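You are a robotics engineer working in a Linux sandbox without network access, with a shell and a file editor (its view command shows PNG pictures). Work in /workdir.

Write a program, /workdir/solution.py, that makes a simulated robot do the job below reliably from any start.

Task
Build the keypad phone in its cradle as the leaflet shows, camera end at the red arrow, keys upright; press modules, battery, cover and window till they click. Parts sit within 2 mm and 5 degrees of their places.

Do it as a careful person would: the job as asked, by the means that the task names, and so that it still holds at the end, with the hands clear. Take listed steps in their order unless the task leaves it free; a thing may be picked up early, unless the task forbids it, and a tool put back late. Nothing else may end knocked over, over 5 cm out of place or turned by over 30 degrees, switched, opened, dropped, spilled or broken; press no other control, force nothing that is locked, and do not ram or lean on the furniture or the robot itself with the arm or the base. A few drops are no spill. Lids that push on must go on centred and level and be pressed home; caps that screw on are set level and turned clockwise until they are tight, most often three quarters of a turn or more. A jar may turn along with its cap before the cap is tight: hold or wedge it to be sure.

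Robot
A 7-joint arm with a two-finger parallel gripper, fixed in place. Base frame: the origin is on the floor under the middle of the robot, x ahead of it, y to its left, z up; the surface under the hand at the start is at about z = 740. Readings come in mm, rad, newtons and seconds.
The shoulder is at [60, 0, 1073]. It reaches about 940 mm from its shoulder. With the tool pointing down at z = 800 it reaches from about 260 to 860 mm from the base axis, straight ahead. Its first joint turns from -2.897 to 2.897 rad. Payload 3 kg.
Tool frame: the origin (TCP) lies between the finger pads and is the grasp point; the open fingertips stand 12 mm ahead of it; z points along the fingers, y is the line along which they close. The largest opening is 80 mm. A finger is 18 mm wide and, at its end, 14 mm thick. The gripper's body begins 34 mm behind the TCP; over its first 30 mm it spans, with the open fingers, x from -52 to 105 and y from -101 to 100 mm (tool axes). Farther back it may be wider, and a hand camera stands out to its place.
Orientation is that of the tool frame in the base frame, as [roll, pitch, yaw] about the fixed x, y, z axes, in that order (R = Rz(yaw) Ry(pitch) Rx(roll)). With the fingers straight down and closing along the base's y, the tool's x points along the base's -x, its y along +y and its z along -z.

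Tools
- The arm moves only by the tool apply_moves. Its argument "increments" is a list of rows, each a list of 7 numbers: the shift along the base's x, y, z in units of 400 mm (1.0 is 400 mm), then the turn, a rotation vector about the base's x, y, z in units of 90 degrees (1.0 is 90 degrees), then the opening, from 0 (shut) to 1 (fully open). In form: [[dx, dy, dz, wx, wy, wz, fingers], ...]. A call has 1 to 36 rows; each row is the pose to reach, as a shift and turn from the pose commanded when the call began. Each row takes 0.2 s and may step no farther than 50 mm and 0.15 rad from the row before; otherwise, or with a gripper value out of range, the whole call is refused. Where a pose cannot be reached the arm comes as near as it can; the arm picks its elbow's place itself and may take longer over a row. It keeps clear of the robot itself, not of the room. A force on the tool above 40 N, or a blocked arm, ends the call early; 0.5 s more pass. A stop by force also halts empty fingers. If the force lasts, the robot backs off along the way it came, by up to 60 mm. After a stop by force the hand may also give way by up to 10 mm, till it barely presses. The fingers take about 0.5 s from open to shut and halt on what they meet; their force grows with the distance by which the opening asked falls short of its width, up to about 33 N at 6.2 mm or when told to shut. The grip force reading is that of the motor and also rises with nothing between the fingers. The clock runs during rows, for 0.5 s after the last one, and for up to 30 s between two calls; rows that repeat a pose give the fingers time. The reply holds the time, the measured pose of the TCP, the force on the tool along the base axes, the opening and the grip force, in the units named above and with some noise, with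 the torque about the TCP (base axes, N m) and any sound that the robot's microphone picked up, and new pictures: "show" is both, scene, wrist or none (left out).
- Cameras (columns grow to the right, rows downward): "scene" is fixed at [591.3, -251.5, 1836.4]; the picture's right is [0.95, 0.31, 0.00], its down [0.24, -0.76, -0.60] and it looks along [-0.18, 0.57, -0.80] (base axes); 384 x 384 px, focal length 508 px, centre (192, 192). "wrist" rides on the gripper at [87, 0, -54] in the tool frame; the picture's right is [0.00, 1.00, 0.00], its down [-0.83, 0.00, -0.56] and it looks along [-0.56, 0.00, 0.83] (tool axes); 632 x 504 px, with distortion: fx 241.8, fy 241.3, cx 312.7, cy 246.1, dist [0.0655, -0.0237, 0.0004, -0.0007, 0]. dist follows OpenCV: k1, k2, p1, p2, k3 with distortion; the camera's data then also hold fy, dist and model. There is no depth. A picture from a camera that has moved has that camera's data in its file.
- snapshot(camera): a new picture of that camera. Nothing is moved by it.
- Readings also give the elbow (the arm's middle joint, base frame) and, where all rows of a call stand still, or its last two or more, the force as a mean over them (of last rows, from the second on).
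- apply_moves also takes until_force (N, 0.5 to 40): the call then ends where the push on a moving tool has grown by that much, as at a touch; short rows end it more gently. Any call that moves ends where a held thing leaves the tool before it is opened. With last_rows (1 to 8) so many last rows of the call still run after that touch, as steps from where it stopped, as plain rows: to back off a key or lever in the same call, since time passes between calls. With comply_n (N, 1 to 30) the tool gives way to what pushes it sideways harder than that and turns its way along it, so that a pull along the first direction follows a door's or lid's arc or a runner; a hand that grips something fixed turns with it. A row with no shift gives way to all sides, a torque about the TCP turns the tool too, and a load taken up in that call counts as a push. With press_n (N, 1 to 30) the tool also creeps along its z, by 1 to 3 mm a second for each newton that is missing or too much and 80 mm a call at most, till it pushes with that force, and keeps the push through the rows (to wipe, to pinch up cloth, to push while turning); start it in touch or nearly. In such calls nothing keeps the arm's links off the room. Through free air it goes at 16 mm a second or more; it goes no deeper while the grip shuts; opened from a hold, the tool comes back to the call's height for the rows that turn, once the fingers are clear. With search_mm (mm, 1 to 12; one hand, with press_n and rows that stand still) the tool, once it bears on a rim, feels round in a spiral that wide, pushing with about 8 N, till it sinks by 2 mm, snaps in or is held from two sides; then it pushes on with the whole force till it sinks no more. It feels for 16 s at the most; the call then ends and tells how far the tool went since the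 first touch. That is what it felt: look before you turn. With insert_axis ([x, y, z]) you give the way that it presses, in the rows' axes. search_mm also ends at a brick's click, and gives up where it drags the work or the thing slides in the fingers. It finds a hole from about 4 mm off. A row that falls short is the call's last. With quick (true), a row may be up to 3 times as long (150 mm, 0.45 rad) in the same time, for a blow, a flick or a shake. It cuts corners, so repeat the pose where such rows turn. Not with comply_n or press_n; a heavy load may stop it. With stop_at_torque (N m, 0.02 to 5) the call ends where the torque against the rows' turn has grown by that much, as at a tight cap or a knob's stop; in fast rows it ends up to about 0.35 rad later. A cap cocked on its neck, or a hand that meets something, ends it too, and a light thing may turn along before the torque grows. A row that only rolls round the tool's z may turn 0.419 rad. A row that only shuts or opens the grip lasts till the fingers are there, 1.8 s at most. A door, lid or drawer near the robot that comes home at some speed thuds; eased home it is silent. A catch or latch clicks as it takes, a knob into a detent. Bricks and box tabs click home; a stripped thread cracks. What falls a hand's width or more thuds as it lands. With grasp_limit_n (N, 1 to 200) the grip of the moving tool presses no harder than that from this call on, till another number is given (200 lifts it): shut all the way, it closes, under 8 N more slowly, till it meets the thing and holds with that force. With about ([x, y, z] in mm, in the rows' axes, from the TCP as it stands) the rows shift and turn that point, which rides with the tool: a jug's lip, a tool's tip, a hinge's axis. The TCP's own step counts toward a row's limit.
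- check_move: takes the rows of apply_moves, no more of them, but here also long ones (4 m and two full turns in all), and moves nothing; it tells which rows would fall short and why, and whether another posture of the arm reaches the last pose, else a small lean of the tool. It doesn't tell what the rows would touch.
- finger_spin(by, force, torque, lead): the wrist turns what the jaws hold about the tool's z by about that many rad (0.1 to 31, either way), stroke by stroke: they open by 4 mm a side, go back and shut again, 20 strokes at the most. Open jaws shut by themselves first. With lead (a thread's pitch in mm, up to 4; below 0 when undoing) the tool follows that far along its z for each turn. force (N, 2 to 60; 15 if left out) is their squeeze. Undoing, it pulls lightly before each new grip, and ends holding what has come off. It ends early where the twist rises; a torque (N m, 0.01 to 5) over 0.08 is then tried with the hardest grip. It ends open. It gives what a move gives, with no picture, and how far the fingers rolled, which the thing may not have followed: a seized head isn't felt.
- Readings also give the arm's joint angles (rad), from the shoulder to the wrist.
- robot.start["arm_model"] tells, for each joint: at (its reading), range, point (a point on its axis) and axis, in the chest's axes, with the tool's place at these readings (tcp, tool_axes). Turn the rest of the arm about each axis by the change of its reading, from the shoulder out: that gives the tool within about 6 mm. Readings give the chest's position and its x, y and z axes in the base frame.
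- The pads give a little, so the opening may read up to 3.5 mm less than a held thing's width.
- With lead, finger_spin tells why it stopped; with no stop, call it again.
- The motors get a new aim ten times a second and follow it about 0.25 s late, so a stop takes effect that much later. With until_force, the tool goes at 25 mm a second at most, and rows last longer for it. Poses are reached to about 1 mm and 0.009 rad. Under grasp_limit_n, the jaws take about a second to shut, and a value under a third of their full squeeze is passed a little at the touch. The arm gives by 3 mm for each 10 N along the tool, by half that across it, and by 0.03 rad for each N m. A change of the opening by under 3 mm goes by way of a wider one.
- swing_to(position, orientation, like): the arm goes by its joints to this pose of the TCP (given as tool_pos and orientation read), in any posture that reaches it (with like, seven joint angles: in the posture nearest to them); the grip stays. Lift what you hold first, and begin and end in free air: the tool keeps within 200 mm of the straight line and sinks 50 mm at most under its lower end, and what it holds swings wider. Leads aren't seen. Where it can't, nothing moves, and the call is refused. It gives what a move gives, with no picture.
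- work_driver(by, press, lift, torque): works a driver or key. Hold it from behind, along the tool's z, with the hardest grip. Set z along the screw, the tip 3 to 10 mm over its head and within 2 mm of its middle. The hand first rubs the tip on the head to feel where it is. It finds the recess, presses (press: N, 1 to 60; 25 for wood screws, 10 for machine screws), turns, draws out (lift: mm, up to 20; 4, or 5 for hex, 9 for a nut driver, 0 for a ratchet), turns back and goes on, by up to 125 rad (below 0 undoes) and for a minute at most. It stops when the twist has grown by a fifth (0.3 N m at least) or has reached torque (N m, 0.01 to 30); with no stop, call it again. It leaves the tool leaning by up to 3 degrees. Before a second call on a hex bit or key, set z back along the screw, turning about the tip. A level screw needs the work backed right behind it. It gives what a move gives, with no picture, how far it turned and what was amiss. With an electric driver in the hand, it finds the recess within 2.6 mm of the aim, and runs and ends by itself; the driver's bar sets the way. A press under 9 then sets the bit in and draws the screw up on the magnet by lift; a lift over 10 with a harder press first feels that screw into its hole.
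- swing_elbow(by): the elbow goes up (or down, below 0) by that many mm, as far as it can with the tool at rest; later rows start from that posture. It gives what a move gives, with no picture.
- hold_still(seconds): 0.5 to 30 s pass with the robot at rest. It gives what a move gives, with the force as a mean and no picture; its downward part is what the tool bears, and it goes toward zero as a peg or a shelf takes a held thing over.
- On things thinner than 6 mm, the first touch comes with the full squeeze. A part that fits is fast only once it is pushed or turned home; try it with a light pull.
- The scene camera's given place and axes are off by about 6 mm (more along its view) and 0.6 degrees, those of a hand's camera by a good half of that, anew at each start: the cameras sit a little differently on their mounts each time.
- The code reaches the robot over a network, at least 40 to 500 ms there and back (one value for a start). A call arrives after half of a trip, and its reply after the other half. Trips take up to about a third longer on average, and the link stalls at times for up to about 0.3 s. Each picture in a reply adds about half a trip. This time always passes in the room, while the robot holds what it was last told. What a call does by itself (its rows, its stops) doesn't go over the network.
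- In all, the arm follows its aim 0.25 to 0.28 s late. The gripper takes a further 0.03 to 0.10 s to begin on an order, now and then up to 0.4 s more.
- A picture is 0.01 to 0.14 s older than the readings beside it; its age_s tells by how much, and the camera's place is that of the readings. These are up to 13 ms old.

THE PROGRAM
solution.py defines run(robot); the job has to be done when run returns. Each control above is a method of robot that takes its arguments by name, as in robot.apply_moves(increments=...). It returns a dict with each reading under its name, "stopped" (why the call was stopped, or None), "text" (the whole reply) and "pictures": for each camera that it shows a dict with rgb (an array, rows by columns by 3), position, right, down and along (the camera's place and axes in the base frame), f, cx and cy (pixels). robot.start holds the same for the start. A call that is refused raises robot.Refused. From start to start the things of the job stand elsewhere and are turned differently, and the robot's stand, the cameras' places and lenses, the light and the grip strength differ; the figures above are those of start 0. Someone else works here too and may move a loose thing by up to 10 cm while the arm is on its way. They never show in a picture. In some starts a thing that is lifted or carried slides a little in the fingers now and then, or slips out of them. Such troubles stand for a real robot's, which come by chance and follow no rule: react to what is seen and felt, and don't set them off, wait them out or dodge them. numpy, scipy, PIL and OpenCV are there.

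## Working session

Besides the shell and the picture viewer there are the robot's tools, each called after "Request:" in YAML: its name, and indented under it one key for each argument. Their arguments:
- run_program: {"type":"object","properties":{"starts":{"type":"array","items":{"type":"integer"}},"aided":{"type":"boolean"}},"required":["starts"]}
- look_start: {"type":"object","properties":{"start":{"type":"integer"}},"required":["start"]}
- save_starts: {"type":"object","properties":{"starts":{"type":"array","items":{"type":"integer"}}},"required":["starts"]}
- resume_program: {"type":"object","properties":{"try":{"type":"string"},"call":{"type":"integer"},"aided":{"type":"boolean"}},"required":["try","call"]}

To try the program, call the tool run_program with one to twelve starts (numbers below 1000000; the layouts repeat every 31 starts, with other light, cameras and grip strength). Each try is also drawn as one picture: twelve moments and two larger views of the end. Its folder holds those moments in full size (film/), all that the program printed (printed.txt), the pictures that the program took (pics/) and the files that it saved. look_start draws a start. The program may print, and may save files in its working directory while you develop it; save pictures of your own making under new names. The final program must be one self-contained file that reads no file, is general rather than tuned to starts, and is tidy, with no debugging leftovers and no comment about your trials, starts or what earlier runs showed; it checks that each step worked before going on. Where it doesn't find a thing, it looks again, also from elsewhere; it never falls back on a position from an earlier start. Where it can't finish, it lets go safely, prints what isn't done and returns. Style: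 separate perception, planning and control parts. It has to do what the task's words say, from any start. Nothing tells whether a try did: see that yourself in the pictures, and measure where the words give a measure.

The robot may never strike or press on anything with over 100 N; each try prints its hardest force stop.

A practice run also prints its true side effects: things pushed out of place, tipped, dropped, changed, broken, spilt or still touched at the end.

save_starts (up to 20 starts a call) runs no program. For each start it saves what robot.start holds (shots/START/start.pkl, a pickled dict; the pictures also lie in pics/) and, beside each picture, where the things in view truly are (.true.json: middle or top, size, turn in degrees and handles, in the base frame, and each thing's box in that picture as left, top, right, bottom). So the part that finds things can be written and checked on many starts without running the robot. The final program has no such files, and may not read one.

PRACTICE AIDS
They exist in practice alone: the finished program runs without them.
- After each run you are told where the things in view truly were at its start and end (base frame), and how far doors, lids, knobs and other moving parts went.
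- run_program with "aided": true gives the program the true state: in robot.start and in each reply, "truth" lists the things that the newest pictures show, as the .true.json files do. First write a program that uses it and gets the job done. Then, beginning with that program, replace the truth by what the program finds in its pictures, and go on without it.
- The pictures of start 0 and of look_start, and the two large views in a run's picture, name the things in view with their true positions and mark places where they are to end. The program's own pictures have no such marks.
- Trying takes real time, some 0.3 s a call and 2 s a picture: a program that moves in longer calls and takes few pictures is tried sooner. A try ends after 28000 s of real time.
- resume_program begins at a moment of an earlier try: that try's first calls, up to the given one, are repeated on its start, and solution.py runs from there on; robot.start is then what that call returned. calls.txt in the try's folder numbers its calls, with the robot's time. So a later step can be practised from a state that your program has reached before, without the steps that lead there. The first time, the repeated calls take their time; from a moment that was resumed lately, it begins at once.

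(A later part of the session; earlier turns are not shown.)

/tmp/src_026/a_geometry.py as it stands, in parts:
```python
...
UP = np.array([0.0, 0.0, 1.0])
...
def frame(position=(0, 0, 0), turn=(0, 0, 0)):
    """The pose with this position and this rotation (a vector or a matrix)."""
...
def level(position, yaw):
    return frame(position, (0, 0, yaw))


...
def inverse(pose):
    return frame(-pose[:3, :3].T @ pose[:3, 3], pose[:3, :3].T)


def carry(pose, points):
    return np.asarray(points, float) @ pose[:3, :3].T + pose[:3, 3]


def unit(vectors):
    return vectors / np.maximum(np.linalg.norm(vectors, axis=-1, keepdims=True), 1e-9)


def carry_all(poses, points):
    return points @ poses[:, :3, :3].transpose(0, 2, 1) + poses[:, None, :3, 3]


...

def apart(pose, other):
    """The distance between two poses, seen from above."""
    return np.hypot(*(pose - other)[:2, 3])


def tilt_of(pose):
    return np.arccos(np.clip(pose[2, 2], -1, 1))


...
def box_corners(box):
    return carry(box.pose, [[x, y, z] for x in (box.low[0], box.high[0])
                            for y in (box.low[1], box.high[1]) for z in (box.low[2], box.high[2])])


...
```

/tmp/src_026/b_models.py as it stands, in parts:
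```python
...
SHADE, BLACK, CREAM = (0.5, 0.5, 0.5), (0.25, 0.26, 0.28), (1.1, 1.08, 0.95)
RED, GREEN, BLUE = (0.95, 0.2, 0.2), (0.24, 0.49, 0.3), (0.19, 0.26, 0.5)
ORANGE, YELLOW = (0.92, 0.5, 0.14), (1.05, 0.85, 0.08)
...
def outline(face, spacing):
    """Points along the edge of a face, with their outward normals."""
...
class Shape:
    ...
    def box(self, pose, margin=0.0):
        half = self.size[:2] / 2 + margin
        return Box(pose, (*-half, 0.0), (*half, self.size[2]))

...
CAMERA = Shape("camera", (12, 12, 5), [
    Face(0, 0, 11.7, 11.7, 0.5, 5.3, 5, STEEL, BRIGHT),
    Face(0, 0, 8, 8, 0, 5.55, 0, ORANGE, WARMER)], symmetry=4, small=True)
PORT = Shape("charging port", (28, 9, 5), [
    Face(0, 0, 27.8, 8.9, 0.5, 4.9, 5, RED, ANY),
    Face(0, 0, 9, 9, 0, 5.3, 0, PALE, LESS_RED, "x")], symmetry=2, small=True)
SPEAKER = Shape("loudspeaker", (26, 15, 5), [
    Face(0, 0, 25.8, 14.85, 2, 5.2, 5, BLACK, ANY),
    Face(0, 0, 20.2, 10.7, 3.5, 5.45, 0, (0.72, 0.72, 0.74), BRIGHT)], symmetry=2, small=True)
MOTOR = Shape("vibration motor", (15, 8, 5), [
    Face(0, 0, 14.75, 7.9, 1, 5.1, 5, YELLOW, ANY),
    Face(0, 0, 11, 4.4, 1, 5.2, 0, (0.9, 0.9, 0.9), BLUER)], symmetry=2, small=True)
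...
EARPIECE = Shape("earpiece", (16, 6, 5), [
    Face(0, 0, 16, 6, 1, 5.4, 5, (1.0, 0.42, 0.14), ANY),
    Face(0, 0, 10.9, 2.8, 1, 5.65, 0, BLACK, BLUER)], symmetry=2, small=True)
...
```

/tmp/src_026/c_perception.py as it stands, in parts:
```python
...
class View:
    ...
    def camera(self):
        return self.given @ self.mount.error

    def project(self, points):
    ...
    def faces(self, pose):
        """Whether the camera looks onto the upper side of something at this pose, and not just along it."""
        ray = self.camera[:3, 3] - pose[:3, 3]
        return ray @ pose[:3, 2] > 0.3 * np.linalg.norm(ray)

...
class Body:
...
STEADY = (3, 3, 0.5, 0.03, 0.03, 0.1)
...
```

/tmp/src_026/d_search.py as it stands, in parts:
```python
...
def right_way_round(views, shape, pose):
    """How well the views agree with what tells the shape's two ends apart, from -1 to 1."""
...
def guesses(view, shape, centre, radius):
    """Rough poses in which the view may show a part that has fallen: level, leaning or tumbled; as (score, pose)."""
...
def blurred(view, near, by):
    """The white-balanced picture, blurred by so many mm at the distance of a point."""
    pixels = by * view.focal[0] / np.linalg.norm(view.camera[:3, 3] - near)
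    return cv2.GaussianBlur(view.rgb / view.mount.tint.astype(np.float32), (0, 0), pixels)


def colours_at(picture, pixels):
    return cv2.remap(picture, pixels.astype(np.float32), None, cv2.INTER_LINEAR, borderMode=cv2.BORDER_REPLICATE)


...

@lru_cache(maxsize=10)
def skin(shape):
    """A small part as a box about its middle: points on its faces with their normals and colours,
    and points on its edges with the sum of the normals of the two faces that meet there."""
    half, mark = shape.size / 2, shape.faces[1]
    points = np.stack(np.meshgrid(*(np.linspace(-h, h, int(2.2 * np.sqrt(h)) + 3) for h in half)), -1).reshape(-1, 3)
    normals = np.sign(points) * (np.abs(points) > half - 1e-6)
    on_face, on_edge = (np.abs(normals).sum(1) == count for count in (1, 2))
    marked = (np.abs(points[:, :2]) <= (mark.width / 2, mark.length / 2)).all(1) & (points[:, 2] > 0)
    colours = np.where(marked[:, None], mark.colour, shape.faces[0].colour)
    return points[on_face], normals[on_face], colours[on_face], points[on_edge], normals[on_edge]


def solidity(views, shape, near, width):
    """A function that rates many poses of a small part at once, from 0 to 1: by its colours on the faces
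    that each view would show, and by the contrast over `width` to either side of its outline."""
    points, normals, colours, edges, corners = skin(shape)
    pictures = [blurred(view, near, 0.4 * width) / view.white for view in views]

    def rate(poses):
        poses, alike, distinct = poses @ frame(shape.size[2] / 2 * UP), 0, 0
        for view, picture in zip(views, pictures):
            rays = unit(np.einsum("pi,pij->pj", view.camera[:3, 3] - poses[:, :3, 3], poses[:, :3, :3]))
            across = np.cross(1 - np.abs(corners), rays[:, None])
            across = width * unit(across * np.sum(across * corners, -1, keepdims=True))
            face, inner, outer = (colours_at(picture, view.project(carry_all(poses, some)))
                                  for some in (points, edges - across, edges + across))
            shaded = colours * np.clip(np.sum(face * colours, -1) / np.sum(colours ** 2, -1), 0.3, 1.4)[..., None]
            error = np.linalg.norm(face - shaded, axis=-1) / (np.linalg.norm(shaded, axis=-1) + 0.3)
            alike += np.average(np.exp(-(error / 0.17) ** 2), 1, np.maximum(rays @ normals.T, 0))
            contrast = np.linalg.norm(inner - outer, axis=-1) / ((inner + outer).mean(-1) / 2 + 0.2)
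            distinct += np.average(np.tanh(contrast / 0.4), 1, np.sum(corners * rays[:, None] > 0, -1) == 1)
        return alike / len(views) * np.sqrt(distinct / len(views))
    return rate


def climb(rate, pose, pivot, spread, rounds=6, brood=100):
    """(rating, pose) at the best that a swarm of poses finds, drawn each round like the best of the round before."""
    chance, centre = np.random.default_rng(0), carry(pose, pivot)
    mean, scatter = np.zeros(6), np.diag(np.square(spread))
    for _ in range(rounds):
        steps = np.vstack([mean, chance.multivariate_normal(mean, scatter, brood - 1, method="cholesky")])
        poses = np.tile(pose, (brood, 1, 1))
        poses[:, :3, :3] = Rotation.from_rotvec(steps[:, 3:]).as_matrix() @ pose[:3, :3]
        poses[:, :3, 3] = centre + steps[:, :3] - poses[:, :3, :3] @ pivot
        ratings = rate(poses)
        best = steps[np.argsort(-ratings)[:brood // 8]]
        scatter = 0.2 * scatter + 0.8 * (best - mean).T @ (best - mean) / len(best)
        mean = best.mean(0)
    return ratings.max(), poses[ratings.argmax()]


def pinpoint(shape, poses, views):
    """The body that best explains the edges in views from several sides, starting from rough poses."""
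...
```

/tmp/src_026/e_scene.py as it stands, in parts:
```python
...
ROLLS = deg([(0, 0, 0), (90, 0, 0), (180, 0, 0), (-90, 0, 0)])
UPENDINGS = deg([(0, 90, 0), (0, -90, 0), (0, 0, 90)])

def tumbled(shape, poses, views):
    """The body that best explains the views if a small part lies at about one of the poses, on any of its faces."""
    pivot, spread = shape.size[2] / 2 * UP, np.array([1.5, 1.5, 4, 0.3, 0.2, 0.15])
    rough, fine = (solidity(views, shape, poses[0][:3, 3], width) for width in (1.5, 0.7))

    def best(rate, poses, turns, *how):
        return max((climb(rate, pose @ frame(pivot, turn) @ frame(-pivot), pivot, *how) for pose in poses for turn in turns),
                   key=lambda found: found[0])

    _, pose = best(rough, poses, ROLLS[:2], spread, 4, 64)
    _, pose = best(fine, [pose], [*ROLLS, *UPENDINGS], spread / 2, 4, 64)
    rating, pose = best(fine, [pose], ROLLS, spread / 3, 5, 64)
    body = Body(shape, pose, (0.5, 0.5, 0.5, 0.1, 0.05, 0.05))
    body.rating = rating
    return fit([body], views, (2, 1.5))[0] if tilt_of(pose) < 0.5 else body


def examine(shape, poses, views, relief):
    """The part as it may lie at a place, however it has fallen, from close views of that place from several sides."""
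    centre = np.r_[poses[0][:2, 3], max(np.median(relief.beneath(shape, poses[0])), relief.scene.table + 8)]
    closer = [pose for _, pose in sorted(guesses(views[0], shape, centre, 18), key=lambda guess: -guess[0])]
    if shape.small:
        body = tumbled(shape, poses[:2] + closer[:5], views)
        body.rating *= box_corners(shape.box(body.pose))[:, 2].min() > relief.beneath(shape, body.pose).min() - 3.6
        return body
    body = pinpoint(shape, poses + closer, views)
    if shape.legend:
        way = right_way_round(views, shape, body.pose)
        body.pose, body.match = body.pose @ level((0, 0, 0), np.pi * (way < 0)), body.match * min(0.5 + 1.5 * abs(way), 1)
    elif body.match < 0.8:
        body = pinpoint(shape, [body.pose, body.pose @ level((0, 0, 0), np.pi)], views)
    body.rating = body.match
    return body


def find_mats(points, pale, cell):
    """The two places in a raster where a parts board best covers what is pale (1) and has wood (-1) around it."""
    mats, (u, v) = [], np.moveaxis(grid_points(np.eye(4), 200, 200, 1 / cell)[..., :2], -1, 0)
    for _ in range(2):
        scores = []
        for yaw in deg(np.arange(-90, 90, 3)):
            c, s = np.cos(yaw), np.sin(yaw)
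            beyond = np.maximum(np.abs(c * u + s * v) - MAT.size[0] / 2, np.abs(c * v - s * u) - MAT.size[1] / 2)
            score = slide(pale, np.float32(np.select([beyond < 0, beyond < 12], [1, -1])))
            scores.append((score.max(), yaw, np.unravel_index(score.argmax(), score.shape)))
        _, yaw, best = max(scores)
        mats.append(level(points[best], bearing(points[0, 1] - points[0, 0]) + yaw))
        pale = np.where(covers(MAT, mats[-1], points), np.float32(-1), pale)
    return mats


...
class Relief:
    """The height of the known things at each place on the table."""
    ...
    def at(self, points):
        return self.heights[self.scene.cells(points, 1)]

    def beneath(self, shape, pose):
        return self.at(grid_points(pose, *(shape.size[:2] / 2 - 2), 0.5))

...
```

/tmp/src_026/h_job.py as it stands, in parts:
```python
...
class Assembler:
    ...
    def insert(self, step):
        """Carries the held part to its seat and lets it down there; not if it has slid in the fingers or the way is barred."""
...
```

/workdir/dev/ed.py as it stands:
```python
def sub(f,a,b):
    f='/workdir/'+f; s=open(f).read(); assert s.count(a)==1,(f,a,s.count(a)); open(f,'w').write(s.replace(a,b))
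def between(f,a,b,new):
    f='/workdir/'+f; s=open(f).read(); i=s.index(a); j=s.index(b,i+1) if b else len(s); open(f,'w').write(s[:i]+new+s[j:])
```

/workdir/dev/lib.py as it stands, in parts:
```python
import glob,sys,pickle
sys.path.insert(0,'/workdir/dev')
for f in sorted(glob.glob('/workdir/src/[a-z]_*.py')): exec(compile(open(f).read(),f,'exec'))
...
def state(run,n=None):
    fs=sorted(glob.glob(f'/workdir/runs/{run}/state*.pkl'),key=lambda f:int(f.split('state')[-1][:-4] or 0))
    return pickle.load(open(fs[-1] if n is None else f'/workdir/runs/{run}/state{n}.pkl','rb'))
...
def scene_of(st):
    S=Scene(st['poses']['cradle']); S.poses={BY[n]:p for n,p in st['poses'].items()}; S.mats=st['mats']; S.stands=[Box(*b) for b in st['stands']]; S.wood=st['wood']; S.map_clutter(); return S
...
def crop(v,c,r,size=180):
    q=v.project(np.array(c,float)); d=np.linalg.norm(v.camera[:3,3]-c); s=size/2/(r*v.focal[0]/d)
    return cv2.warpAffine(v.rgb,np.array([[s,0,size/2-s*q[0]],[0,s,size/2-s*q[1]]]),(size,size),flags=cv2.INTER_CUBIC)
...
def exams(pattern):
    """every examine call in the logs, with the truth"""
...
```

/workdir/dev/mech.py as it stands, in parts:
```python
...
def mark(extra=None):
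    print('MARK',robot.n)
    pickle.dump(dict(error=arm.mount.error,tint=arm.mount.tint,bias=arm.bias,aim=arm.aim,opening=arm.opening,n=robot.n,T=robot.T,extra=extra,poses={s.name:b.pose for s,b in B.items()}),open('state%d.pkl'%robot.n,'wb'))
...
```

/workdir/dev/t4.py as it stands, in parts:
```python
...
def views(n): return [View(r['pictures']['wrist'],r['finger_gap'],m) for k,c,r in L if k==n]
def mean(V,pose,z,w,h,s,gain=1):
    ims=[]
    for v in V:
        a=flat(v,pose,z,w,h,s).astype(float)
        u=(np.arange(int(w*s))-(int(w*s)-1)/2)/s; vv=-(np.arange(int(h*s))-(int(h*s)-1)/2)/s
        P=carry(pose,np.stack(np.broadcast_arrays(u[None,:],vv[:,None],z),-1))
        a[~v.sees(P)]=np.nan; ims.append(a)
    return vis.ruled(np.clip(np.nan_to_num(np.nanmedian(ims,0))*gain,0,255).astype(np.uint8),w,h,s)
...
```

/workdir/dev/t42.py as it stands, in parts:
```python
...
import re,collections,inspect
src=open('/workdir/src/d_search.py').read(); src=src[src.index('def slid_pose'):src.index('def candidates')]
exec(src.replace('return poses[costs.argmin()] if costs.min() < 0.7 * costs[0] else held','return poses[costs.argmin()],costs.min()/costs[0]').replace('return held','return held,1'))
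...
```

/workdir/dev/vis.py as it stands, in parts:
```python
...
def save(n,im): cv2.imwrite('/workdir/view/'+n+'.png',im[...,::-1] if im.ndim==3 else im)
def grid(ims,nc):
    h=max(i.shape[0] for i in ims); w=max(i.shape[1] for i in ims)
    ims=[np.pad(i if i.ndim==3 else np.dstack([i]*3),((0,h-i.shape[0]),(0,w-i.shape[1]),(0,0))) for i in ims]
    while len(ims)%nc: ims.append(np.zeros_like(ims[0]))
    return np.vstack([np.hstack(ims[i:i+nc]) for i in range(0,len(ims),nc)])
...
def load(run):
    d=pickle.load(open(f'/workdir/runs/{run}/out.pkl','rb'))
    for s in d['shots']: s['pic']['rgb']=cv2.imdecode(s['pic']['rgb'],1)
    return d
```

View /workdir/view/a.png

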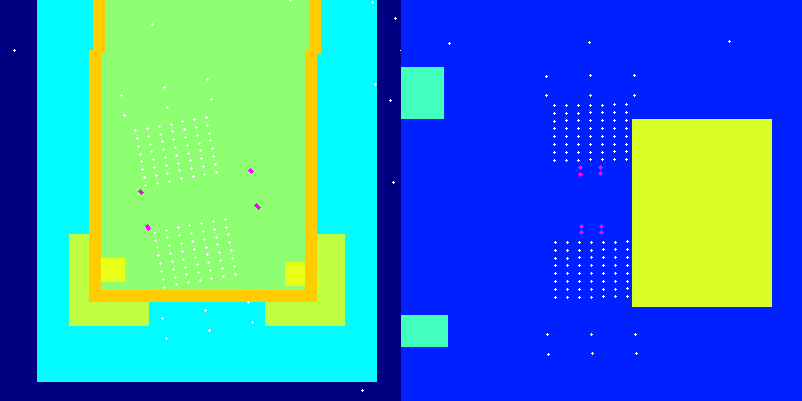

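```bash
cd /workdir/dev; export OMP_NUM_THREADS=1 OPENBLAS_NUM_THREADS=1; cat > /tmp/e3.py <<'EOF'
import sys; sys.path.insert(0,'/workdir/dev')
from ed import *
sub('src/a_geometry.py','''def apart(pose, other):''','''def squared_up(pose, pivot):
    """The pose, turned about a point of its own so that the most nearly upright of its axes is upright."""
    axis = np.abs(pose[2, :3]).argmax()
    turn = Rotation.align_vectors([UP], [pose[:3, axis] * np.sign(pose[2, axis])])[0].as_matrix()
    return frame(carry(pose, pivot), turn @ pose[:3, :3]) @ frame(-pivot)


def apart(pose, other):''')
between('src/d_search.py','@lru_cache(maxsize=10)\ndef skin','def climb(','''@lru_cache(maxsize=10)
def skin(shape):
    """A small part as a box about its middle: points on its plain faces and on the mark that it has on top, with
    their normals and colours; and points on its edges with the sum of the normals of the two faces that meet there."""
    half, (body, mark) = shape.size / 2, shape.faces
    points = np.stack(np.meshgrid(*(np.linspace(-h, h, int(2.2 * np.sqrt(h)) + 3) for h in half)), -1).reshape(-1, 3)
    normals = np.sign(points) * (np.abs(points) > half - 1e-6)
    on_face, on_edge = (np.abs(normals).sum(1) == count for count in (1, 2))
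    on_face &= (np.abs(points[:, :2]) > (mark.width / 2 + 0.7, mark.length / 2 + 0.7)).any(1) | (points[:, 2] < 0)
    marked = np.array([(x * mark.width, y * mark.length, half[2]) for x in (-0.35, -0.12, 0.12, 0.35) for y in (-0.25, 0, 0.25)])
    patches = (points[on_face], normals[on_face], body.colour), (marked, np.tile(UP, (len(marked), 1)), mark.colour)
    return patches, points[on_edge], normals[on_edge]


def solidity(views, shape, near, width):
    """A function that rates many poses of a small part at once, from 0 to 1: by its colours on the faces
    that each view would show, and by the contrast over `width` to either side of its outline."""
    patches, edges, corners = skin(shape)
    pictures = [blurred(view, near, 0.4 * width) / view.white for view in views]

    def rate(poses):
        poses = poses @ frame(shape.size[2] / 2 * UP)
        alike, shown, distinct = np.zeros((2, len(poses))), np.full((2, len(poses)), 1e-9), 0
        for view, picture in zip(views, pictures):
            rays = unit(np.einsum("pi,pij->pj", view.camera[:3, 3] - poses[:, :3, 3], poses[:, :3, :3]))
            for k, (points, normals, colour) in enumerate(patches):
                face = colours_at(picture, view.project(carry_all(poses, points)))
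                shaded = np.clip(face @ colour / np.dot(colour, colour), P['lo'], P['hi'])[..., None] * colour
                error = np.linalg.norm(face - shaded, axis=-1) / (np.linalg.norm(shaded, axis=-1) + 0.3)
                weights = np.maximum(rays @ normals.T, 0)
                alike[k] += np.mean(weights * np.exp(-(error / P['sig']) ** 2), 1)
                shown[k] += weights.mean(1)
            across = np.cross(1 - np.abs(corners), rays[:, None])
            across = width * unit(across * np.sum(across * corners, -1, keepdims=True))
            inner, outer = (colours_at(picture, view.project(carry_all(poses, edges + side * across))) for side in (-1, 1))
            contrast = np.linalg.norm(inner - outer, axis=-1) / ((inner + outer).mean(-1) / 2 + 0.2)
            distinct += np.average(np.tanh(contrast / P['con']), 1, np.sum(corners * rays[:, None] > 0, -1) == 1)
        return alike[0] / shown[0] * ((alike[1] + P['k'] * P['q']) / (shown[1] + P['k'])) ** P['pw'] * (distinct / len(views)) ** P['dw']
    return rate


P = dict(lo=0.3, hi=1.4, sig=0.17, con=0.4, k=0.3, q=0.7, pw=0.5, dw=0.5)


''')
between('src/e_scene.py','def tumbled(','def find_mats(','''def tumbled(shape, poses, views):
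    """The body that best explains the views if a small part lies at about one of the poses, on any of its faces."""
    pivot, spread = shape.size[2] / 2 * UP, np.array([1.5, 1.5, 4, 0.3, 0.2, 0.15])
    rough, fine = (solidity(views, shape, poses[0][:3, 3], width) for width in (1.5, 0.7))

    def best(rate, poses, turns, *how):
        return max((climb(rate, pose @ frame(pivot, turn) @ frame(-pivot), pivot, *how) for pose in poses for turn in turns),
                   key=lambda found: found[0])

    _, pose = best(rough, poses, ROLLS[:2], spread, 4, 64)
    _, pose = best(fine, [pose], [*ROLLS, *UPENDINGS], spread / 2, 4, 64)
    leaning, pose = best(fine, [pose], ROLLS, spread / 3, 5, 64)
    rating, flat = best(fine, [squared_up(pose, pivot)], ROLLS, (0.7, 0.7, 1.5, 1e-6, 1e-6, 0.05), 5, 64)
    body = Body(shape, flat if rating > 0.9 * leaning else pose, STEADY)
    body.rating = max(rating, leaning)
    body.info = rating, leaning, flat, pose
    return body


def examine(shape, poses, views, relief):
    """The part as it may lie at a place, however it has fallen, from close views of that place from several sides."""
    centre = np.r_[poses[0][:2, 3], max(np.median(relief.beneath(shape, poses[0])), relief.scene.table + 8)]
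    closer = [pose for _, pose in sorted(guesses(views[0], shape, centre, 18), key=lambda guess: -guess[0])]
    body = pinpoint(shape, poses + closer, views)
    if shape.legend:
        way = right_way_round(views, shape, body.pose)
        body.pose, body.match = body.pose @ level((0, 0, 0), np.pi * (way < 0)), body.match * min(0.5 + 1.5 * abs(way), 1)
    elif body.match < 0.8 and not shape.small:
        body = pinpoint(shape, [body.pose, body.pose @ level((0, 0, 0), np.pi)], views)
    body.rating = body.match
    if shape.small and body.match < 0.8 and len(views) > 2:
        other = tumbled(shape, poses[:2] + closer[:5], views)
        borne = box_corners(shape.box(other.pose))[:, 2].min() > relief.beneath(shape, other.pose).min() - 3.6
        if borne and other.rating > body.rating:
            return other
    return body


''')
EOF
python /tmp/e3.py; cat > u5.py <<'EOF'
from lib import *
import time
part=int(sys.argv[1]); P.update(eval('dict(%s)'%sys.argv[2])); pat=sys.argv[3] if len(sys.argv)>3 else '02[67]_*'
C={}
for f in glob.glob('/tmp/u3_*.pkl'): C.update(pickle.load(open(f,'rb')))
E=[e for e in exams(pat) if e['shape'].small]
for i,e in enumerate(E):
    c=C.get((e['run'],e['n']))
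    if i%2!=part or not c or c['match']>.8 or e['nv']<3 or i in (69,72,77,80,85,43,46,119): continue
    sh=e['shape']; V=e['views'](); t=time.time(); b=tumbled(sh,[c['p']]+c['closer'][:5],V); t=time.time()-t
    S=scene_of(state(e['run'],e['sn'])); S.poses.pop(sh,None); R=Relief(S)
    low=box_corners(sh.box(b.pose))[:,2].min()-R.beneath(sh,b.pose).min(); ctr=carry(b.pose,sh.size[2]/2*UP)
    print(i,'TRUE t%3.0f'%e['T'][3] if e['true'] else 'false',sh.name[-7:],'m%.2f flat%.2f lean%.2f'%(c['match'],*b.info[:2]),'t%.0f/%.0f'%(np.degrees(tilt_of(b.info[2])),np.degrees(tilt_of(b.info[3]))),'low%.1f'%low,
      'err %.1f %.1f %.1f'%tuple(ctr-np.r_[e['T'][:2],e['T'][4:6].mean()]) if e['true'] else '',flush=True)
EOF
cat > u5.sh <<'EOF'
(python u5.py 0 "$1" $2 > /tmp/o0 & python u5.py 1 "$1" $2 > /tmp/o1; wait); sort -n /tmp/o0 /tmp/o1 > /tmp/o; grep TRUE /tmp/o; grep false /tmp/o | sed 's/ng port/port/;s/n motor/motor/' | awk '{l=substr($8,4)+0; if(l>-3.6) print}' | sort -k6 -r | head -${3:-8}
EOF
time sh u5.sh ""
```

```text
9 TRUE t  0 camera m0.74 flat0.56 lean0.56 t0/2 low9.8 err 0.1 -1.1 1.0
18 TRUE t180 speaker m0.42 flat0.63 lean0.63 t0/4 low5.6 err 0.5 0.1 5.9
20 TRUE t180 speaker m0.42 flat0.62 lean0.62 t0/20 low6.1 err 0.7 0.1 6.4
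26 TRUE t 90 n motor m0.39 flat0.61 lean0.64 t90/81 low0.3 err 1.1 0.1 0.5
40 TRUE t 90 speaker m0.43 flat0.82 lean0.83 t90/89 low-0.1 err 0.3 0.3 0.2
42 TRUE t 90 n motor m0.36 flat0.55 lean0.56 t90/89 low-0.9 err 1.1 0.7 -0.6
44 TRUE t 90 n motor m0.40 flat0.57 lean0.59 t90/68 low-0.1 err 0.5 1.2 0.2
48 TRUE t 90 n motor m0.53 flat0.61 lean0.64 t90/78 low-0.2 err 0.7 0.3 0.1
52 TRUE t 90 arpiece m0.51 flat0.57 lean0.57 t180/168 low1.2 err 0.9 0.9 1.0
58 TRUE t 90 camera m0.29 flat0.46 lean0.48 t90/90 low0.1 err -0.1 0.3 0.4
67 TRUE t173 ng port m0.68 flat0.55 lean0.56 t180/145 low-0.2 err 0.3 -0.2 1.5
68 TRUE t173 ng port m0.67 flat0.59 lean0.59 t180/152 low-0.0 err 0.3 -0.4 1.6
70 TRUE t180 ng port m0.68 flat0.52 lean0.54 t180/165 low-1.3 err 0.3 -0.6 1.3
74 TRUE t180 ng port m0.64 flat0.55 lean0.55 t180/146 low-1.1 err -0.9 -0.3 1.5
83 TRUE t180 ng port m0.70 flat0.56 lean0.55 t180/145 low-1.1 err -0.3 -0.9 1.5
87 TRUE t 90 speaker m0.38 flat0.84 lean0.85 t90/90 low0.5 err -0.6 -0.1 0.8
89 TRUE t 90 n motor m0.36 flat0.63 lean0.64 t90/88 low0.4 err -0.1 0.1 0.6
118 TRUE t 90 ng port m0.55 flat0.42 lean0.44 t90/88 low0.5 err 0.2 1.1 0.7
121 TRUE t 90 n motor m0.44 flat0.60 lean0.60 t90/75 low0.0 err 0.4 0.6 0.2
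10 false camera m0.24 flat0.65 lean0.67 t180/157 low-1.4 
6 false camera m0.25 flat0.63 lean0.67 t180/151 low-1.3 
33 false camera m0.41 flat0.65 lean0.65 t180/172 low-1.4 
109 false camera m0.30 flat0.34 lean0.59 t90/130 low-1.4 
113 false camera m0.22 flat0.35 lean0.59 t90/120 low-1.1 
114 false camera m0.25 flat0.53 lean0.58 t180/122 low5.6 
96 false camera m0.32 flat0.36 lean0.57 t90/111 low-0.2 
102 false camera m0.30 flat0.49 lean0.57 t180/125 low5.6 
real	0m46.912s
user	1m30.894s
sys	0m0.805s
```

```bash
cd /workdir/dev; export OMP_NUM_THREADS=1 OPENBLAS_NUM_THREADS=1; cat > u6.py <<'EOF'
from lib import *
C={}
for f in glob.glob('/tmp/u3_*.pkl'): C.update(pickle.load(open(f,'rb')))
E=[e for e in exams('02[67]_*') if e['shape'].small]
for i in (0,27,49,90,122,5,62,93,16,39,120,21,41,88,53,56):
    e=E[i]; c=C[e['run'],e['n']]; sh=e['shape']; V=e['views'](); pose=c['up']@frame(sh.size[2]/2*UP)
    patches,_,_=skin(sh); s='%3d %-7s'%(i,sh.name[-7:])
    for nm,(pts,nr,col),sel in (('top',patches[0],patches[0][1][:,2]>0),('side',patches[0],patches[0][1][:,2]==0),('mark',patches[1],slice(None))):
        A=[]
        for v in V:
            ray=unit(carry(inverse(pose),v.camera[:3,3])); ok=nr[sel]@ray>.3
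            if ok.any(): A.append(np.median(colours_at(blurred(v,pose[:3,3],.28)/v.white,v.project(carry(pose,pts[sel][ok])[None]))[0],0))
        if A: A=np.array(A); s+=' %s %s g%.2f-%.2f'%(nm,np.median(A/A.max(1,keepdims=True),0),A.max(1).min(),A.max(1).max())
    print(s)
for sh in (MOTOR,CAMERA,PORT,SPEAKER,EARPIECE): print(sh.name,[f.colour for f in sh.faces],[len(p[0]) for p in skin(sh)[0]],np.sum(skin(sh)[0][0][1][:,2]>0))
EOF
python u6.py
```

```text
  0 n motor side [1.   0.85 0.25] g0.33-0.60 mark [1.   0.94 0.9 ] g0.55-1.21
 27 n motor side [1.   0.84 0.27] g0.38-0.76 mark [1.   0.94 0.92] g0.63-1.88
 49 n motor side [1.   0.77 0.3 ] g0.42-0.92 mark [1.   0.91 0.91] g0.65-1.95
 90 n motor side [1.   0.76 0.11] g0.33-0.87 mark [1.   0.94 0.89] g0.62-1.93
122 n motor side [1.   0.8  0.12] g0.32-0.71 mark [1.   0.93 0.92] g0.61-2.14
  5 camera  side [1.   0.95 0.89] g0.60-0.65 mark [1.   0.6  0.23] g0.74-1.07
 62 camera  side [1.   0.8  0.58] g0.29-0.54 mark [1.   0.59 0.21] g0.78-1.28
 93 camera  side [1.   0.95 0.87] g0.35-0.49 mark [1.   0.6  0.24] g0.75-1.24
 16 ng port top [1.   0.31 0.28] g0.64-0.97 side [1.   0.37 0.34] g0.44-0.74 mark [1.   0.95 0.94] g0.59-1.75
 39 ng port top [1.   0.32 0.28] g0.70-0.98 side [1.   0.37 0.31] g0.35-0.76 mark [1.   0.93 0.92] g0.71-1.79
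120 ng port top [1.   0.31 0.27] g0.68-1.05 side [1.   0.44 0.4 ] g0.29-0.68 mark [1.   0.94 0.94] g0.68-2.04
 21 speaker side [1.   0.96 0.92] g0.12-0.24 mark [0.98 0.97 1.  ] g0.56-1.02
 41 speaker side [1.   0.93 0.85] g0.16-0.32 mark [0.98 0.97 0.99] g0.56-0.98
 88 speaker side [1.   0.92 0.79] g0.09-0.31 mark [0.98 0.97 1.  ] g0.55-0.93
 53 arpiece side [1.   0.45 0.17] g0.34-0.69 mark [1.   0.62 0.46] g0.26-0.41
 56 arpiece side [1.   0.47 0.19] g0.38-0.66 mark [1.   0.69 0.57] g0.30-0.45
vibration motor [(1.05, 0.85, 0.08), (0.9, 0.9, 0.9)] [131, 12] 0
camera [(0.8, 0.8, 0.82), (0.92, 0.5, 0.14)] [132, 12] 0
charging port [(0.95, 0.2, 0.2), (1.0, 1.0, 1.0)] [175, 12] 30
loudspeaker [(0.25, 0.26, 0.28), (0.72, 0.72, 0.74)] [176, 12] 0
earpiece [(1.0, 0.42, 0.14), (0.25, 0.26, 0.28)] [116, 12] 0
```

```bash
cd /workdir/dev; export OMP_NUM_THREADS=1 OPENBLAS_NUM_THREADS=1; cat > /tmp/e4.py <<'EOF'
import sys; sys.path.insert(0,'/workdir/dev')
from ed import *
between('src/d_search.py','@lru_cache(maxsize=10)\ndef skin','def climb(','''@lru_cache(maxsize=10)
def skin(shape):
    """A small part as a box about its middle: points on its plain faces and on the mark that it has on top, with
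    their normals and colours; and points on its edges with the sum of the normals of the two faces that meet there."""
    half, (body, mark) = shape.size / 2, shape.faces
    points = np.stack(np.meshgrid(*(np.linspace(-h, h, int(2.2 * np.sqrt(h)) + 3) for h in half)), -1).reshape(-1, 3)
    normals = np.sign(points) * (np.abs(points) > half - 1e-6)
    on_face, on_edge = (np.abs(normals).sum(1) == count for count in (1, 2))
    on_face &= (np.abs(points[:, :2]) > (mark.width / 2 + 0.7, mark.length / 2 + 0.7)).any(1) | (points[:, 2] < 0)
    marked = np.array([(x * mark.width, y * mark.length, half[2]) for x in (-0.35, -0.12, 0.12, 0.35) for y in (-0.2, 0.2)])
    patches = (points[on_face], normals[on_face], body.colour), (marked, np.tile(UP, (len(marked), 1)), mark.colour)
    return patches, points[on_edge], normals[on_edge]


def likeness(colours, model, normals):
    """How like the model's colour each of the colours is, if the light is even across each face of a box."""
    together = np.float32(normals @ normals.T > 0.5)
    gain = colours @ model / np.dot(model, model) @ (together / together.sum(0))
    shaded = np.clip(gain, P['lo'], P['hi'])[..., None] * model
    error = np.linalg.norm(colours - shaded, axis=-1) / (np.linalg.norm(shaded, axis=-1) + 0.3)
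    return np.exp(-(error / P['sig']) ** 2)


def solidity(views, shape, near, width, relief):
    """A function that rates many poses of a small part at once, from 0 to 1: by its colours on the faces that each
    view would show, by the contrast over `width` to either side of its outline, and by whether it rests on something."""
    patches, edges, corners = skin(shape)
    pictures = [blurred(view, near, 0.3 * width) / view.white for view in views]

    def rate(poses):
        poses = poses @ frame(shape.size[2] / 2 * UP)
        alike, shown, distinct = np.zeros((2, len(poses))), np.full((2, len(poses)), 1e-9), 0
        for view, picture in zip(views, pictures):
            rays = unit(np.einsum("pi,pij->pj", view.camera[:3, 3] - poses[:, :3, 3], poses[:, :3, :3]))
            for k, (points, normals, colour) in enumerate(patches):
                weights = np.maximum(rays @ normals.T - P['gr'], 0)
                colours = colours_at(picture, view.project(carry_all(poses, points)))
                alike[k] += np.mean(weights * likeness(colours, colour, normals), 1)
                shown[k] += weights.mean(1)
            across = np.cross(1 - np.abs(corners), rays[:, None])
            across = width * unit(across * np.sum(across * corners, -1, keepdims=True))
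            inner, outer = (colours_at(picture, view.project(carry_all(poses, edges + side * across))) for side in (-1, 1))
            contrast = np.linalg.norm(inner - outer, axis=-1) / ((inner + outer).mean(-1) / 2 + 0.2)
            distinct += np.average(np.tanh(contrast / P['con']), 1, np.sum(corners * rays[:, None] > 0, -1) == 1)
        outline_points = carry_all(poses, edges)
        gap = np.quantile(outline_points[..., 2] - relief.at(outline_points), 0.1, axis=1)
        mark = (alike[1] + P['k'] * P['q']) / (shown[1] + P['k'])
        return alike[0] / shown[0] * mark ** P['pw'] * (distinct / len(views)) ** P['dw'] * (0.7 + 0.3 * np.exp(-(gap / 4) ** 2))
    return rate


P = dict(lo=0.3, hi=2.2, sig=0.2, con=0.4, k=0.2, q=0.7, pw=0.5, dw=0.5, gr=0.15)


''')
sub('src/e_scene.py','def tumbled(shape, poses, views):','def tumbled(shape, poses, views, relief):')
sub('src/e_scene.py','poses[0][:3, 3], width) for','poses[0][:3, 3], width, relief) for')
sub('src/e_scene.py','closer[:5], views)','closer[:5], views, relief)')
sub('dev/u5.py',"V=e['views'](); t=time.time(); b=tumbled(sh,[c['p']]+c['closer'][:5],V); t=time.time()-t\n    S=scene_of(state(e['run'],e['sn'])); S.poses.pop(sh,None); R=Relief(S)","V=e['views'](); S=scene_of(state(e['run'],e['sn'])); S.poses.pop(sh,None); R=Relief(S); b=tumbled(sh,[c['p']]+c['closer'][:5],V,R)")
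sub('src/b_models.py','RED, GREEN, BLUE = (0.95, 0.2, 0.2),','RED, GREEN, BLUE = (0.95, 0.24, 0.23),')
EOF
python /tmp/e4.py; time sh u5.sh ""
```

```text
9 TRUE t  0 camera m0.74 flat0.54 lean0.55 t0/6 low9.4 err 0.0 -0.9 0.6
18 TRUE t180 speaker m0.42 flat0.53 lean0.63 t180/31 low-2.8 err 0.2 -1.3 3.7
20 TRUE t180 speaker m0.42 flat0.53 lean0.62 t180/28 low-2.5 err 1.0 -1.0 3.7
26 TRUE t 90 n motor m0.39 flat0.65 lean0.66 t90/85 low0.2 err 0.8 0.1 0.4
40 TRUE t 90 speaker m0.43 flat0.75 lean0.75 t90/90 low-0.1 err 0.3 0.3 0.2
42 TRUE t 90 n motor m0.36 flat0.53 lean0.52 t90/92 low-0.2 err 0.7 0.8 0.1
44 TRUE t 90 n motor m0.40 flat0.56 lean0.56 t90/73 low0.4 err 0.3 1.2 0.6
48 TRUE t 90 n motor m0.53 flat0.65 lean0.68 t90/82 low0.0 err 0.4 0.1 0.3
52 TRUE t 90 arpiece m0.51 flat0.60 lean0.61 t180/172 low0.9 err 1.0 0.9 0.7
58 TRUE t 90 camera m0.29 flat0.56 lean0.52 t90/81 low0.7 err -0.6 -0.4 1.0
67 TRUE t173 ng port m0.68 flat0.61 lean0.59 t180/151 low-0.4 err 0.1 -0.0 1.2
68 TRUE t173 ng port m0.67 flat0.66 lean0.65 t180/145 low-0.4 err 0.0 -0.3 1.3
70 TRUE t180 ng port m0.68 flat0.57 lean0.54 t180/148 low-1.5 err 0.1 -0.6 1.1
74 TRUE t180 ng port m0.64 flat0.58 lean0.55 t180/147 low-1.4 err -0.9 -0.2 1.2
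83 TRUE t180 ng port m0.70 flat0.58 lean0.56 t180/151 low-1.4 err -0.3 -0.7 1.3
87 TRUE t 90 speaker m0.38 flat0.74 lean0.76 t90/91 low0.2 err -0.6 0.1 0.5
89 TRUE t 90 n motor m0.36 flat0.64 lean0.59 t90/71 low0.3 err -0.1 -0.0 0.6
118 TRUE t 90 ng port m0.55 flat0.55 lean0.51 t90/89 low0.3 err 0.1 0.9 0.5
121 TRUE t 90 n motor m0.44 flat0.63 lean0.56 t90/64 low0.2 err 0.3 0.4 0.4
10 false camera m0.24 flat0.44 lean0.54 t180/127 low-2.7 
6 false camera m0.25 flat0.51 lean0.53 t180/134 low-1.0 
33 false camera m0.41 flat0.52 lean0.52 t180/170 low-1.0 
102 false camera m0.30 flat0.31 lean0.51 t180/119 low5.5 
112 false camera m0.31 flat0.30 lean0.49 t90/109 low-1.3 
98 false camera m0.45 flat0.45 lean0.49 t180/119 low-0.9 
95 false camera m0.26 flat0.29 lean0.48 t90/112 low-2.5 
65 false camera m0.21 flat0.44 lean0.48 t180/126 low-1.1 
real	0m50.110s
user	1m38.490s
sys	0m0.740s
```

```bash
cd /workdir/dev; export OMP_NUM_THREADS=1 OPENBLAS_NUM_THREADS=1; cat > u7.py <<'EOF'
from lib import *
C={}
for f in glob.glob('/tmp/u3_*.pkl'): C.update(pickle.load(open(f,'rb')))
E=[e for e in exams('02[67]_*') if e['shape'].small]; ims=[]
for i in map(int,sys.argv[1:]):
    e=E[i]; c=C[e['run'],e['n']]; sh=e['shape']; V=e['views']()
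    S=scene_of(state(e['run'],e['sn'])); S.poses.pop(sh,None); R=Relief(S); b=tumbled(sh,[c['p']]+c['closer'][:5],V,R)
    pose=b.info[2]@frame(sh.size[2]/2*UP); patches,edges,corners=skin(sh); ctr=pose[:3,3]
    for v in V:
        r=max(sh.size)*.7; N=300; im=crop(v,ctr,r,N); s=N/2/(r*v.focal[0]/np.linalg.norm(v.camera[:3,3]-ctr)); q0=v.project(ctr); pic_=blurred(v,ctr,.21)/v.white
        ray=unit(carry(inverse(pose),v.camera[:3,3])); t=''
        for pts,nr,col in patches:
            px=v.project(carry(pose,pts)); L=likeness(colours_at(pic_,px[None]),col,nr)[0]; w=np.maximum(nr@ray-.15,0)
            for q,l in zip(px[w>0],L[w>0]): cv2.circle(im,tuple(((q-q0)*s+N/2).astype(int).tolist()),2,(int(255*(1-l)),int(255*l),255*(col is not patches[0][2])),-1)
            t+=' %.2f'%(w@L/(w.sum()+1e-9))
        on=np.sum(corners*ray>0,-1)==1
        for q in v.project(carry(pose,edges[on])): cv2.circle(im,tuple(((q-q0)*s+N/2).astype(int).tolist()),1,(0,255,255),-1)
        cv2.putText(im,'%d'%i+t,(2,14),0,.5,(255,0,255),1); ims.append(im)
save('a',grid(ims,4))
EOF
python u7.py 68 42 52 18
```

```text
(no output)
```

View /workdir/view/a.png

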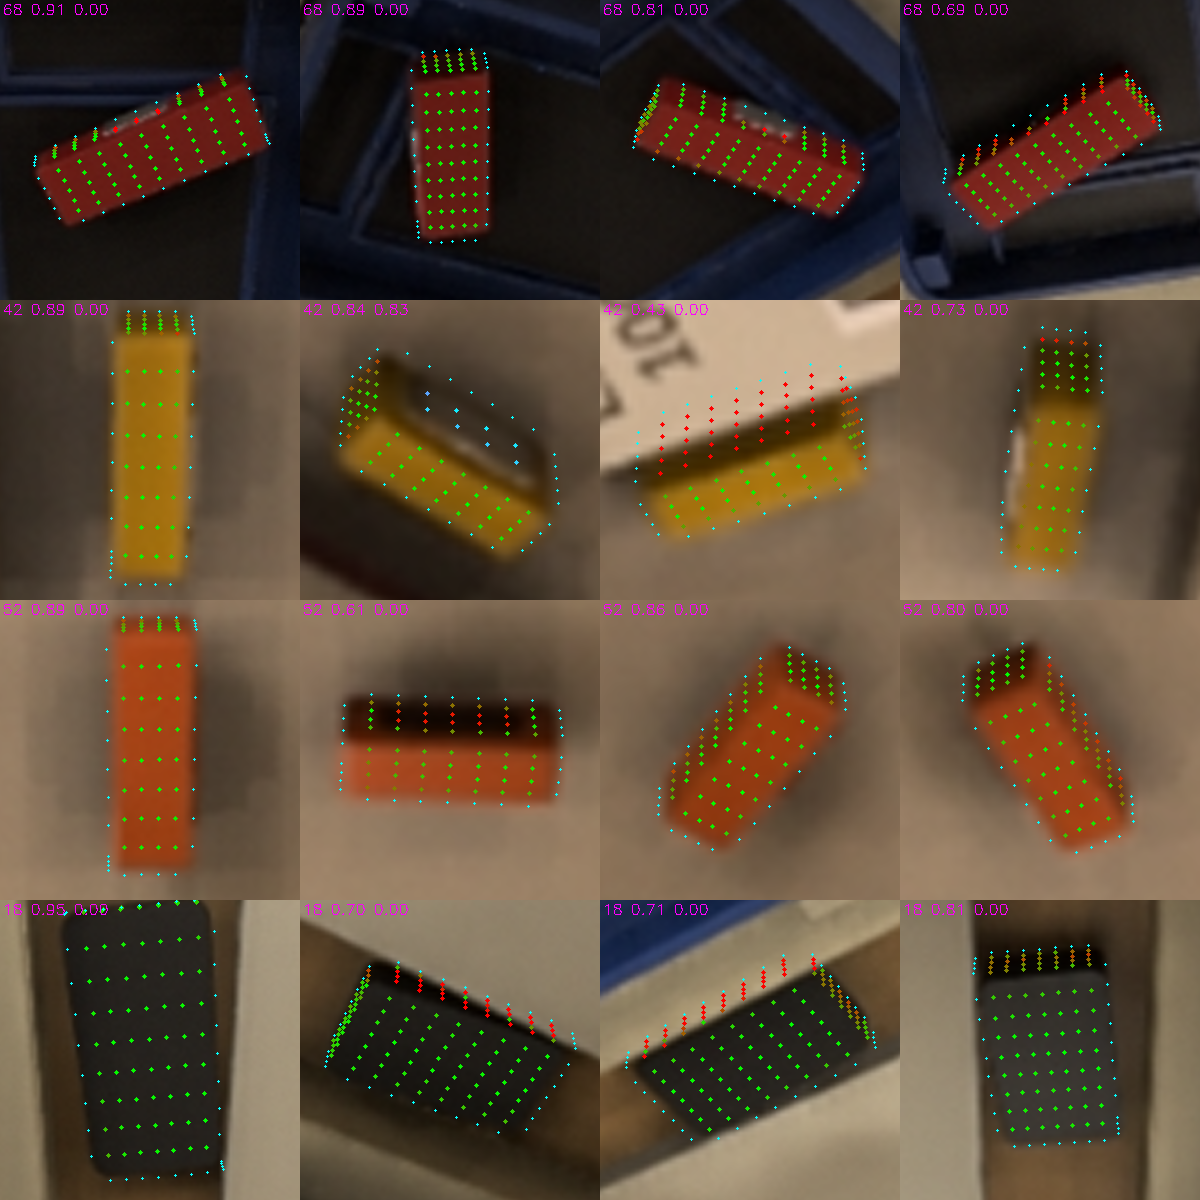

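```bash
cd /workdir/dev; export OMP_NUM_THREADS=1 OPENBLAS_NUM_THREADS=1; python - <<'EOF'
from ed import *
sub('src/d_search.py',"* (0.7 + 0.3 * np.exp(-(gap / 4) ** 2))","* (0.7 + 0.3 * np.exp(-(gap / 4) ** 2)) * (poses[:, 2, 2] < 0.7)")
sub('src/e_scene.py',"best(rough, poses, ROLLS[:2], spread, 4, 64)","best(rough, poses, ROLLS[1:], spread, 4, 48)")
EOF
sh u5.sh "lo=.15,q=.85" '' 6; sh u5.sh "lo=.1,q=.8,sig=.17,dw=.8,con=.3" '' 6
```

```text
9 TRUE t  0 camera m0.74 flat0.37 lean0.41 t180/144 low7.2 err -5.5 -7.8 -1.6
18 TRUE t180 speaker m0.42 flat0.59 lean0.65 t180/148 low0.7 err 0.7 -0.1 0.9
20 TRUE t180 speaker m0.42 flat0.59 lean0.65 t180/146 low0.8 err 1.1 -0.1 1.1
26 TRUE t 90 n motor m0.39 flat0.67 lean0.68 t90/86 low0.2 err 0.9 0.1 0.4
40 TRUE t 90 speaker m0.43 flat0.76 lean0.77 t90/90 low0.0 err 0.2 0.2 0.3
42 TRUE t 90 n motor m0.36 flat0.55 lean0.55 t90/67 low-0.2 err 0.8 0.8 0.1
44 TRUE t 90 n motor m0.40 flat0.58 lean0.60 t90/85 low0.3 err 0.3 1.1 0.6
48 TRUE t 90 n motor m0.53 flat0.66 lean0.69 t90/83 low0.1 err 0.4 0.2 0.4
52 TRUE t 90 arpiece m0.51 flat0.67 lean0.68 t180/174 low0.8 err 0.9 0.9 0.6
58 TRUE t 90 camera m0.29 flat0.57 lean0.58 t90/88 low0.7 err -0.5 -0.5 0.9
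67 TRUE t173 ng port m0.68 flat0.68 lean0.68 t180/177 low-0.9 err 0.3 0.1 0.7
68 TRUE t173 ng port m0.67 flat0.73 lean0.73 t180/141 low-0.3 err -0.0 -0.2 1.3
70 TRUE t180 ng port m0.68 flat0.65 lean0.64 t180/179 low-1.7 err 0.3 -0.5 0.9
74 TRUE t180 ng port m0.64 flat0.66 lean0.66 t180/179 low-1.6 err -0.9 0.0 1.0
83 TRUE t180 ng port m0.70 flat0.65 lean0.65 t180/179 low-1.6 err -0.3 -0.6 1.1
87 TRUE t 90 speaker m0.38 flat0.77 lean0.79 t90/92 low0.2 err -0.6 -0.0 0.4
89 TRUE t 90 n motor m0.36 flat0.67 lean0.68 t90/85 low0.4 err -0.2 -0.1 0.6
118 TRUE t 90 ng port m0.55 flat0.57 lean0.58 t90/88 low0.3 err 0.1 0.9 0.5
121 TRUE t 90 n motor m0.44 flat0.65 lean0.66 t90/87 low0.2 err 0.3 0.4 0.4
33 false camera m0.41 flat0.63 lean0.63 t180/177 low-1.0 
10 false camera m0.24 flat0.54 lean0.60 t180/149 low-2.0 
6 false camera m0.25 flat0.59 lean0.59 t180/173 low-0.6 
102 false camera m0.30 flat0.34 lean0.56 t180/119 low5.9 
112 false camera m0.31 flat0.55 lean0.55 t180/157 low-1.3 
65 false camera m0.21 flat0.50 lean0.55 t180/113 low-0.5 
9 TRUE t  0 camera m0.74 flat0.27 lean0.31 t180/143 low-1.2 err -4.0 -8.3 -5.6
18 TRUE t180 speaker m0.42 flat0.53 lean0.58 t180/147 low0.7 err 0.8 -0.1 1.0
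20 TRUE t180 speaker m0.42 flat0.53 lean0.58 t180/147 low1.0 err 1.1 -0.0 1.2
26 TRUE t 90 n motor m0.39 flat0.61 lean0.62 t90/87 low0.2 err 0.8 0.1 0.4
40 TRUE t 90 speaker m0.43 flat0.71 lean0.72 t90/89 low0.0 err 0.2 0.2 0.3
42 TRUE t 90 n motor m0.36 flat0.49 lean0.48 t90/67 low-0.1 err 0.8 0.8 0.2
44 TRUE t 90 n motor m0.40 flat0.52 lean0.53 t90/83 low0.4 err 0.3 1.2 0.7
48 TRUE t 90 n motor m0.53 flat0.61 lean0.64 t90/83 low0.0 err 0.4 0.1 0.3
52 TRUE t 90 arpiece m0.51 flat0.61 lean0.62 t180/174 low0.8 err 1.0 0.8 0.6
58 TRUE t 90 camera m0.29 flat0.50 lean0.50 t90/88 low1.0 err -0.5 -0.5 1.2
67 TRUE t173 ng port m0.68 flat0.63 lean0.63 t180/178 low-1.0 err 0.3 0.1 0.7
68 TRUE t173 ng port m0.67 flat0.68 lean0.68 t180/142 low-0.5 err 0.1 -0.3 1.1
70 TRUE t180 ng port m0.68 flat0.59 lean0.59 t180/179 low-1.8 err 0.3 -0.5 0.8
74 TRUE t180 ng port m0.64 flat0.61 lean0.60 t180/179 low-1.7 err -0.8 -0.0 1.0
83 TRUE t180 ng port m0.70 flat0.60 lean0.60 t180/178 low-1.6 err -0.3 -0.6 1.0
87 TRUE t 90 speaker m0.38 flat0.72 lean0.74 t90/91 low0.2 err -0.6 0.0 0.5
89 TRUE t 90 n motor m0.36 flat0.62 lean0.63 t90/85 low0.3 err -0.1 -0.1 0.6
118 TRUE t 90 ng port m0.55 flat0.51 lean0.52 t90/88 low0.2 err 0.1 0.9 0.4
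121 TRUE t 90 n motor m0.44 flat0.59 lean0.60 t90/88 low0.2 err 0.3 0.3 0.4
33 false camera m0.41 flat0.54 lean0.55 t180/174 low-1.1 
10 false camera m0.24 flat0.49 lean0.51 t180/169 low-0.7 
6 false camera m0.25 flat0.49 lean0.50 t180/164 low-0.7 
112 false camera m0.31 flat0.46 lean0.46 t180/157 low-1.1 
98 false camera m0.45 flat0.39 lean0.45 t180/157 low-2.3 
96 false camera m0.32 flat0.25 lean0.44 t90/110 low-2.3 
```

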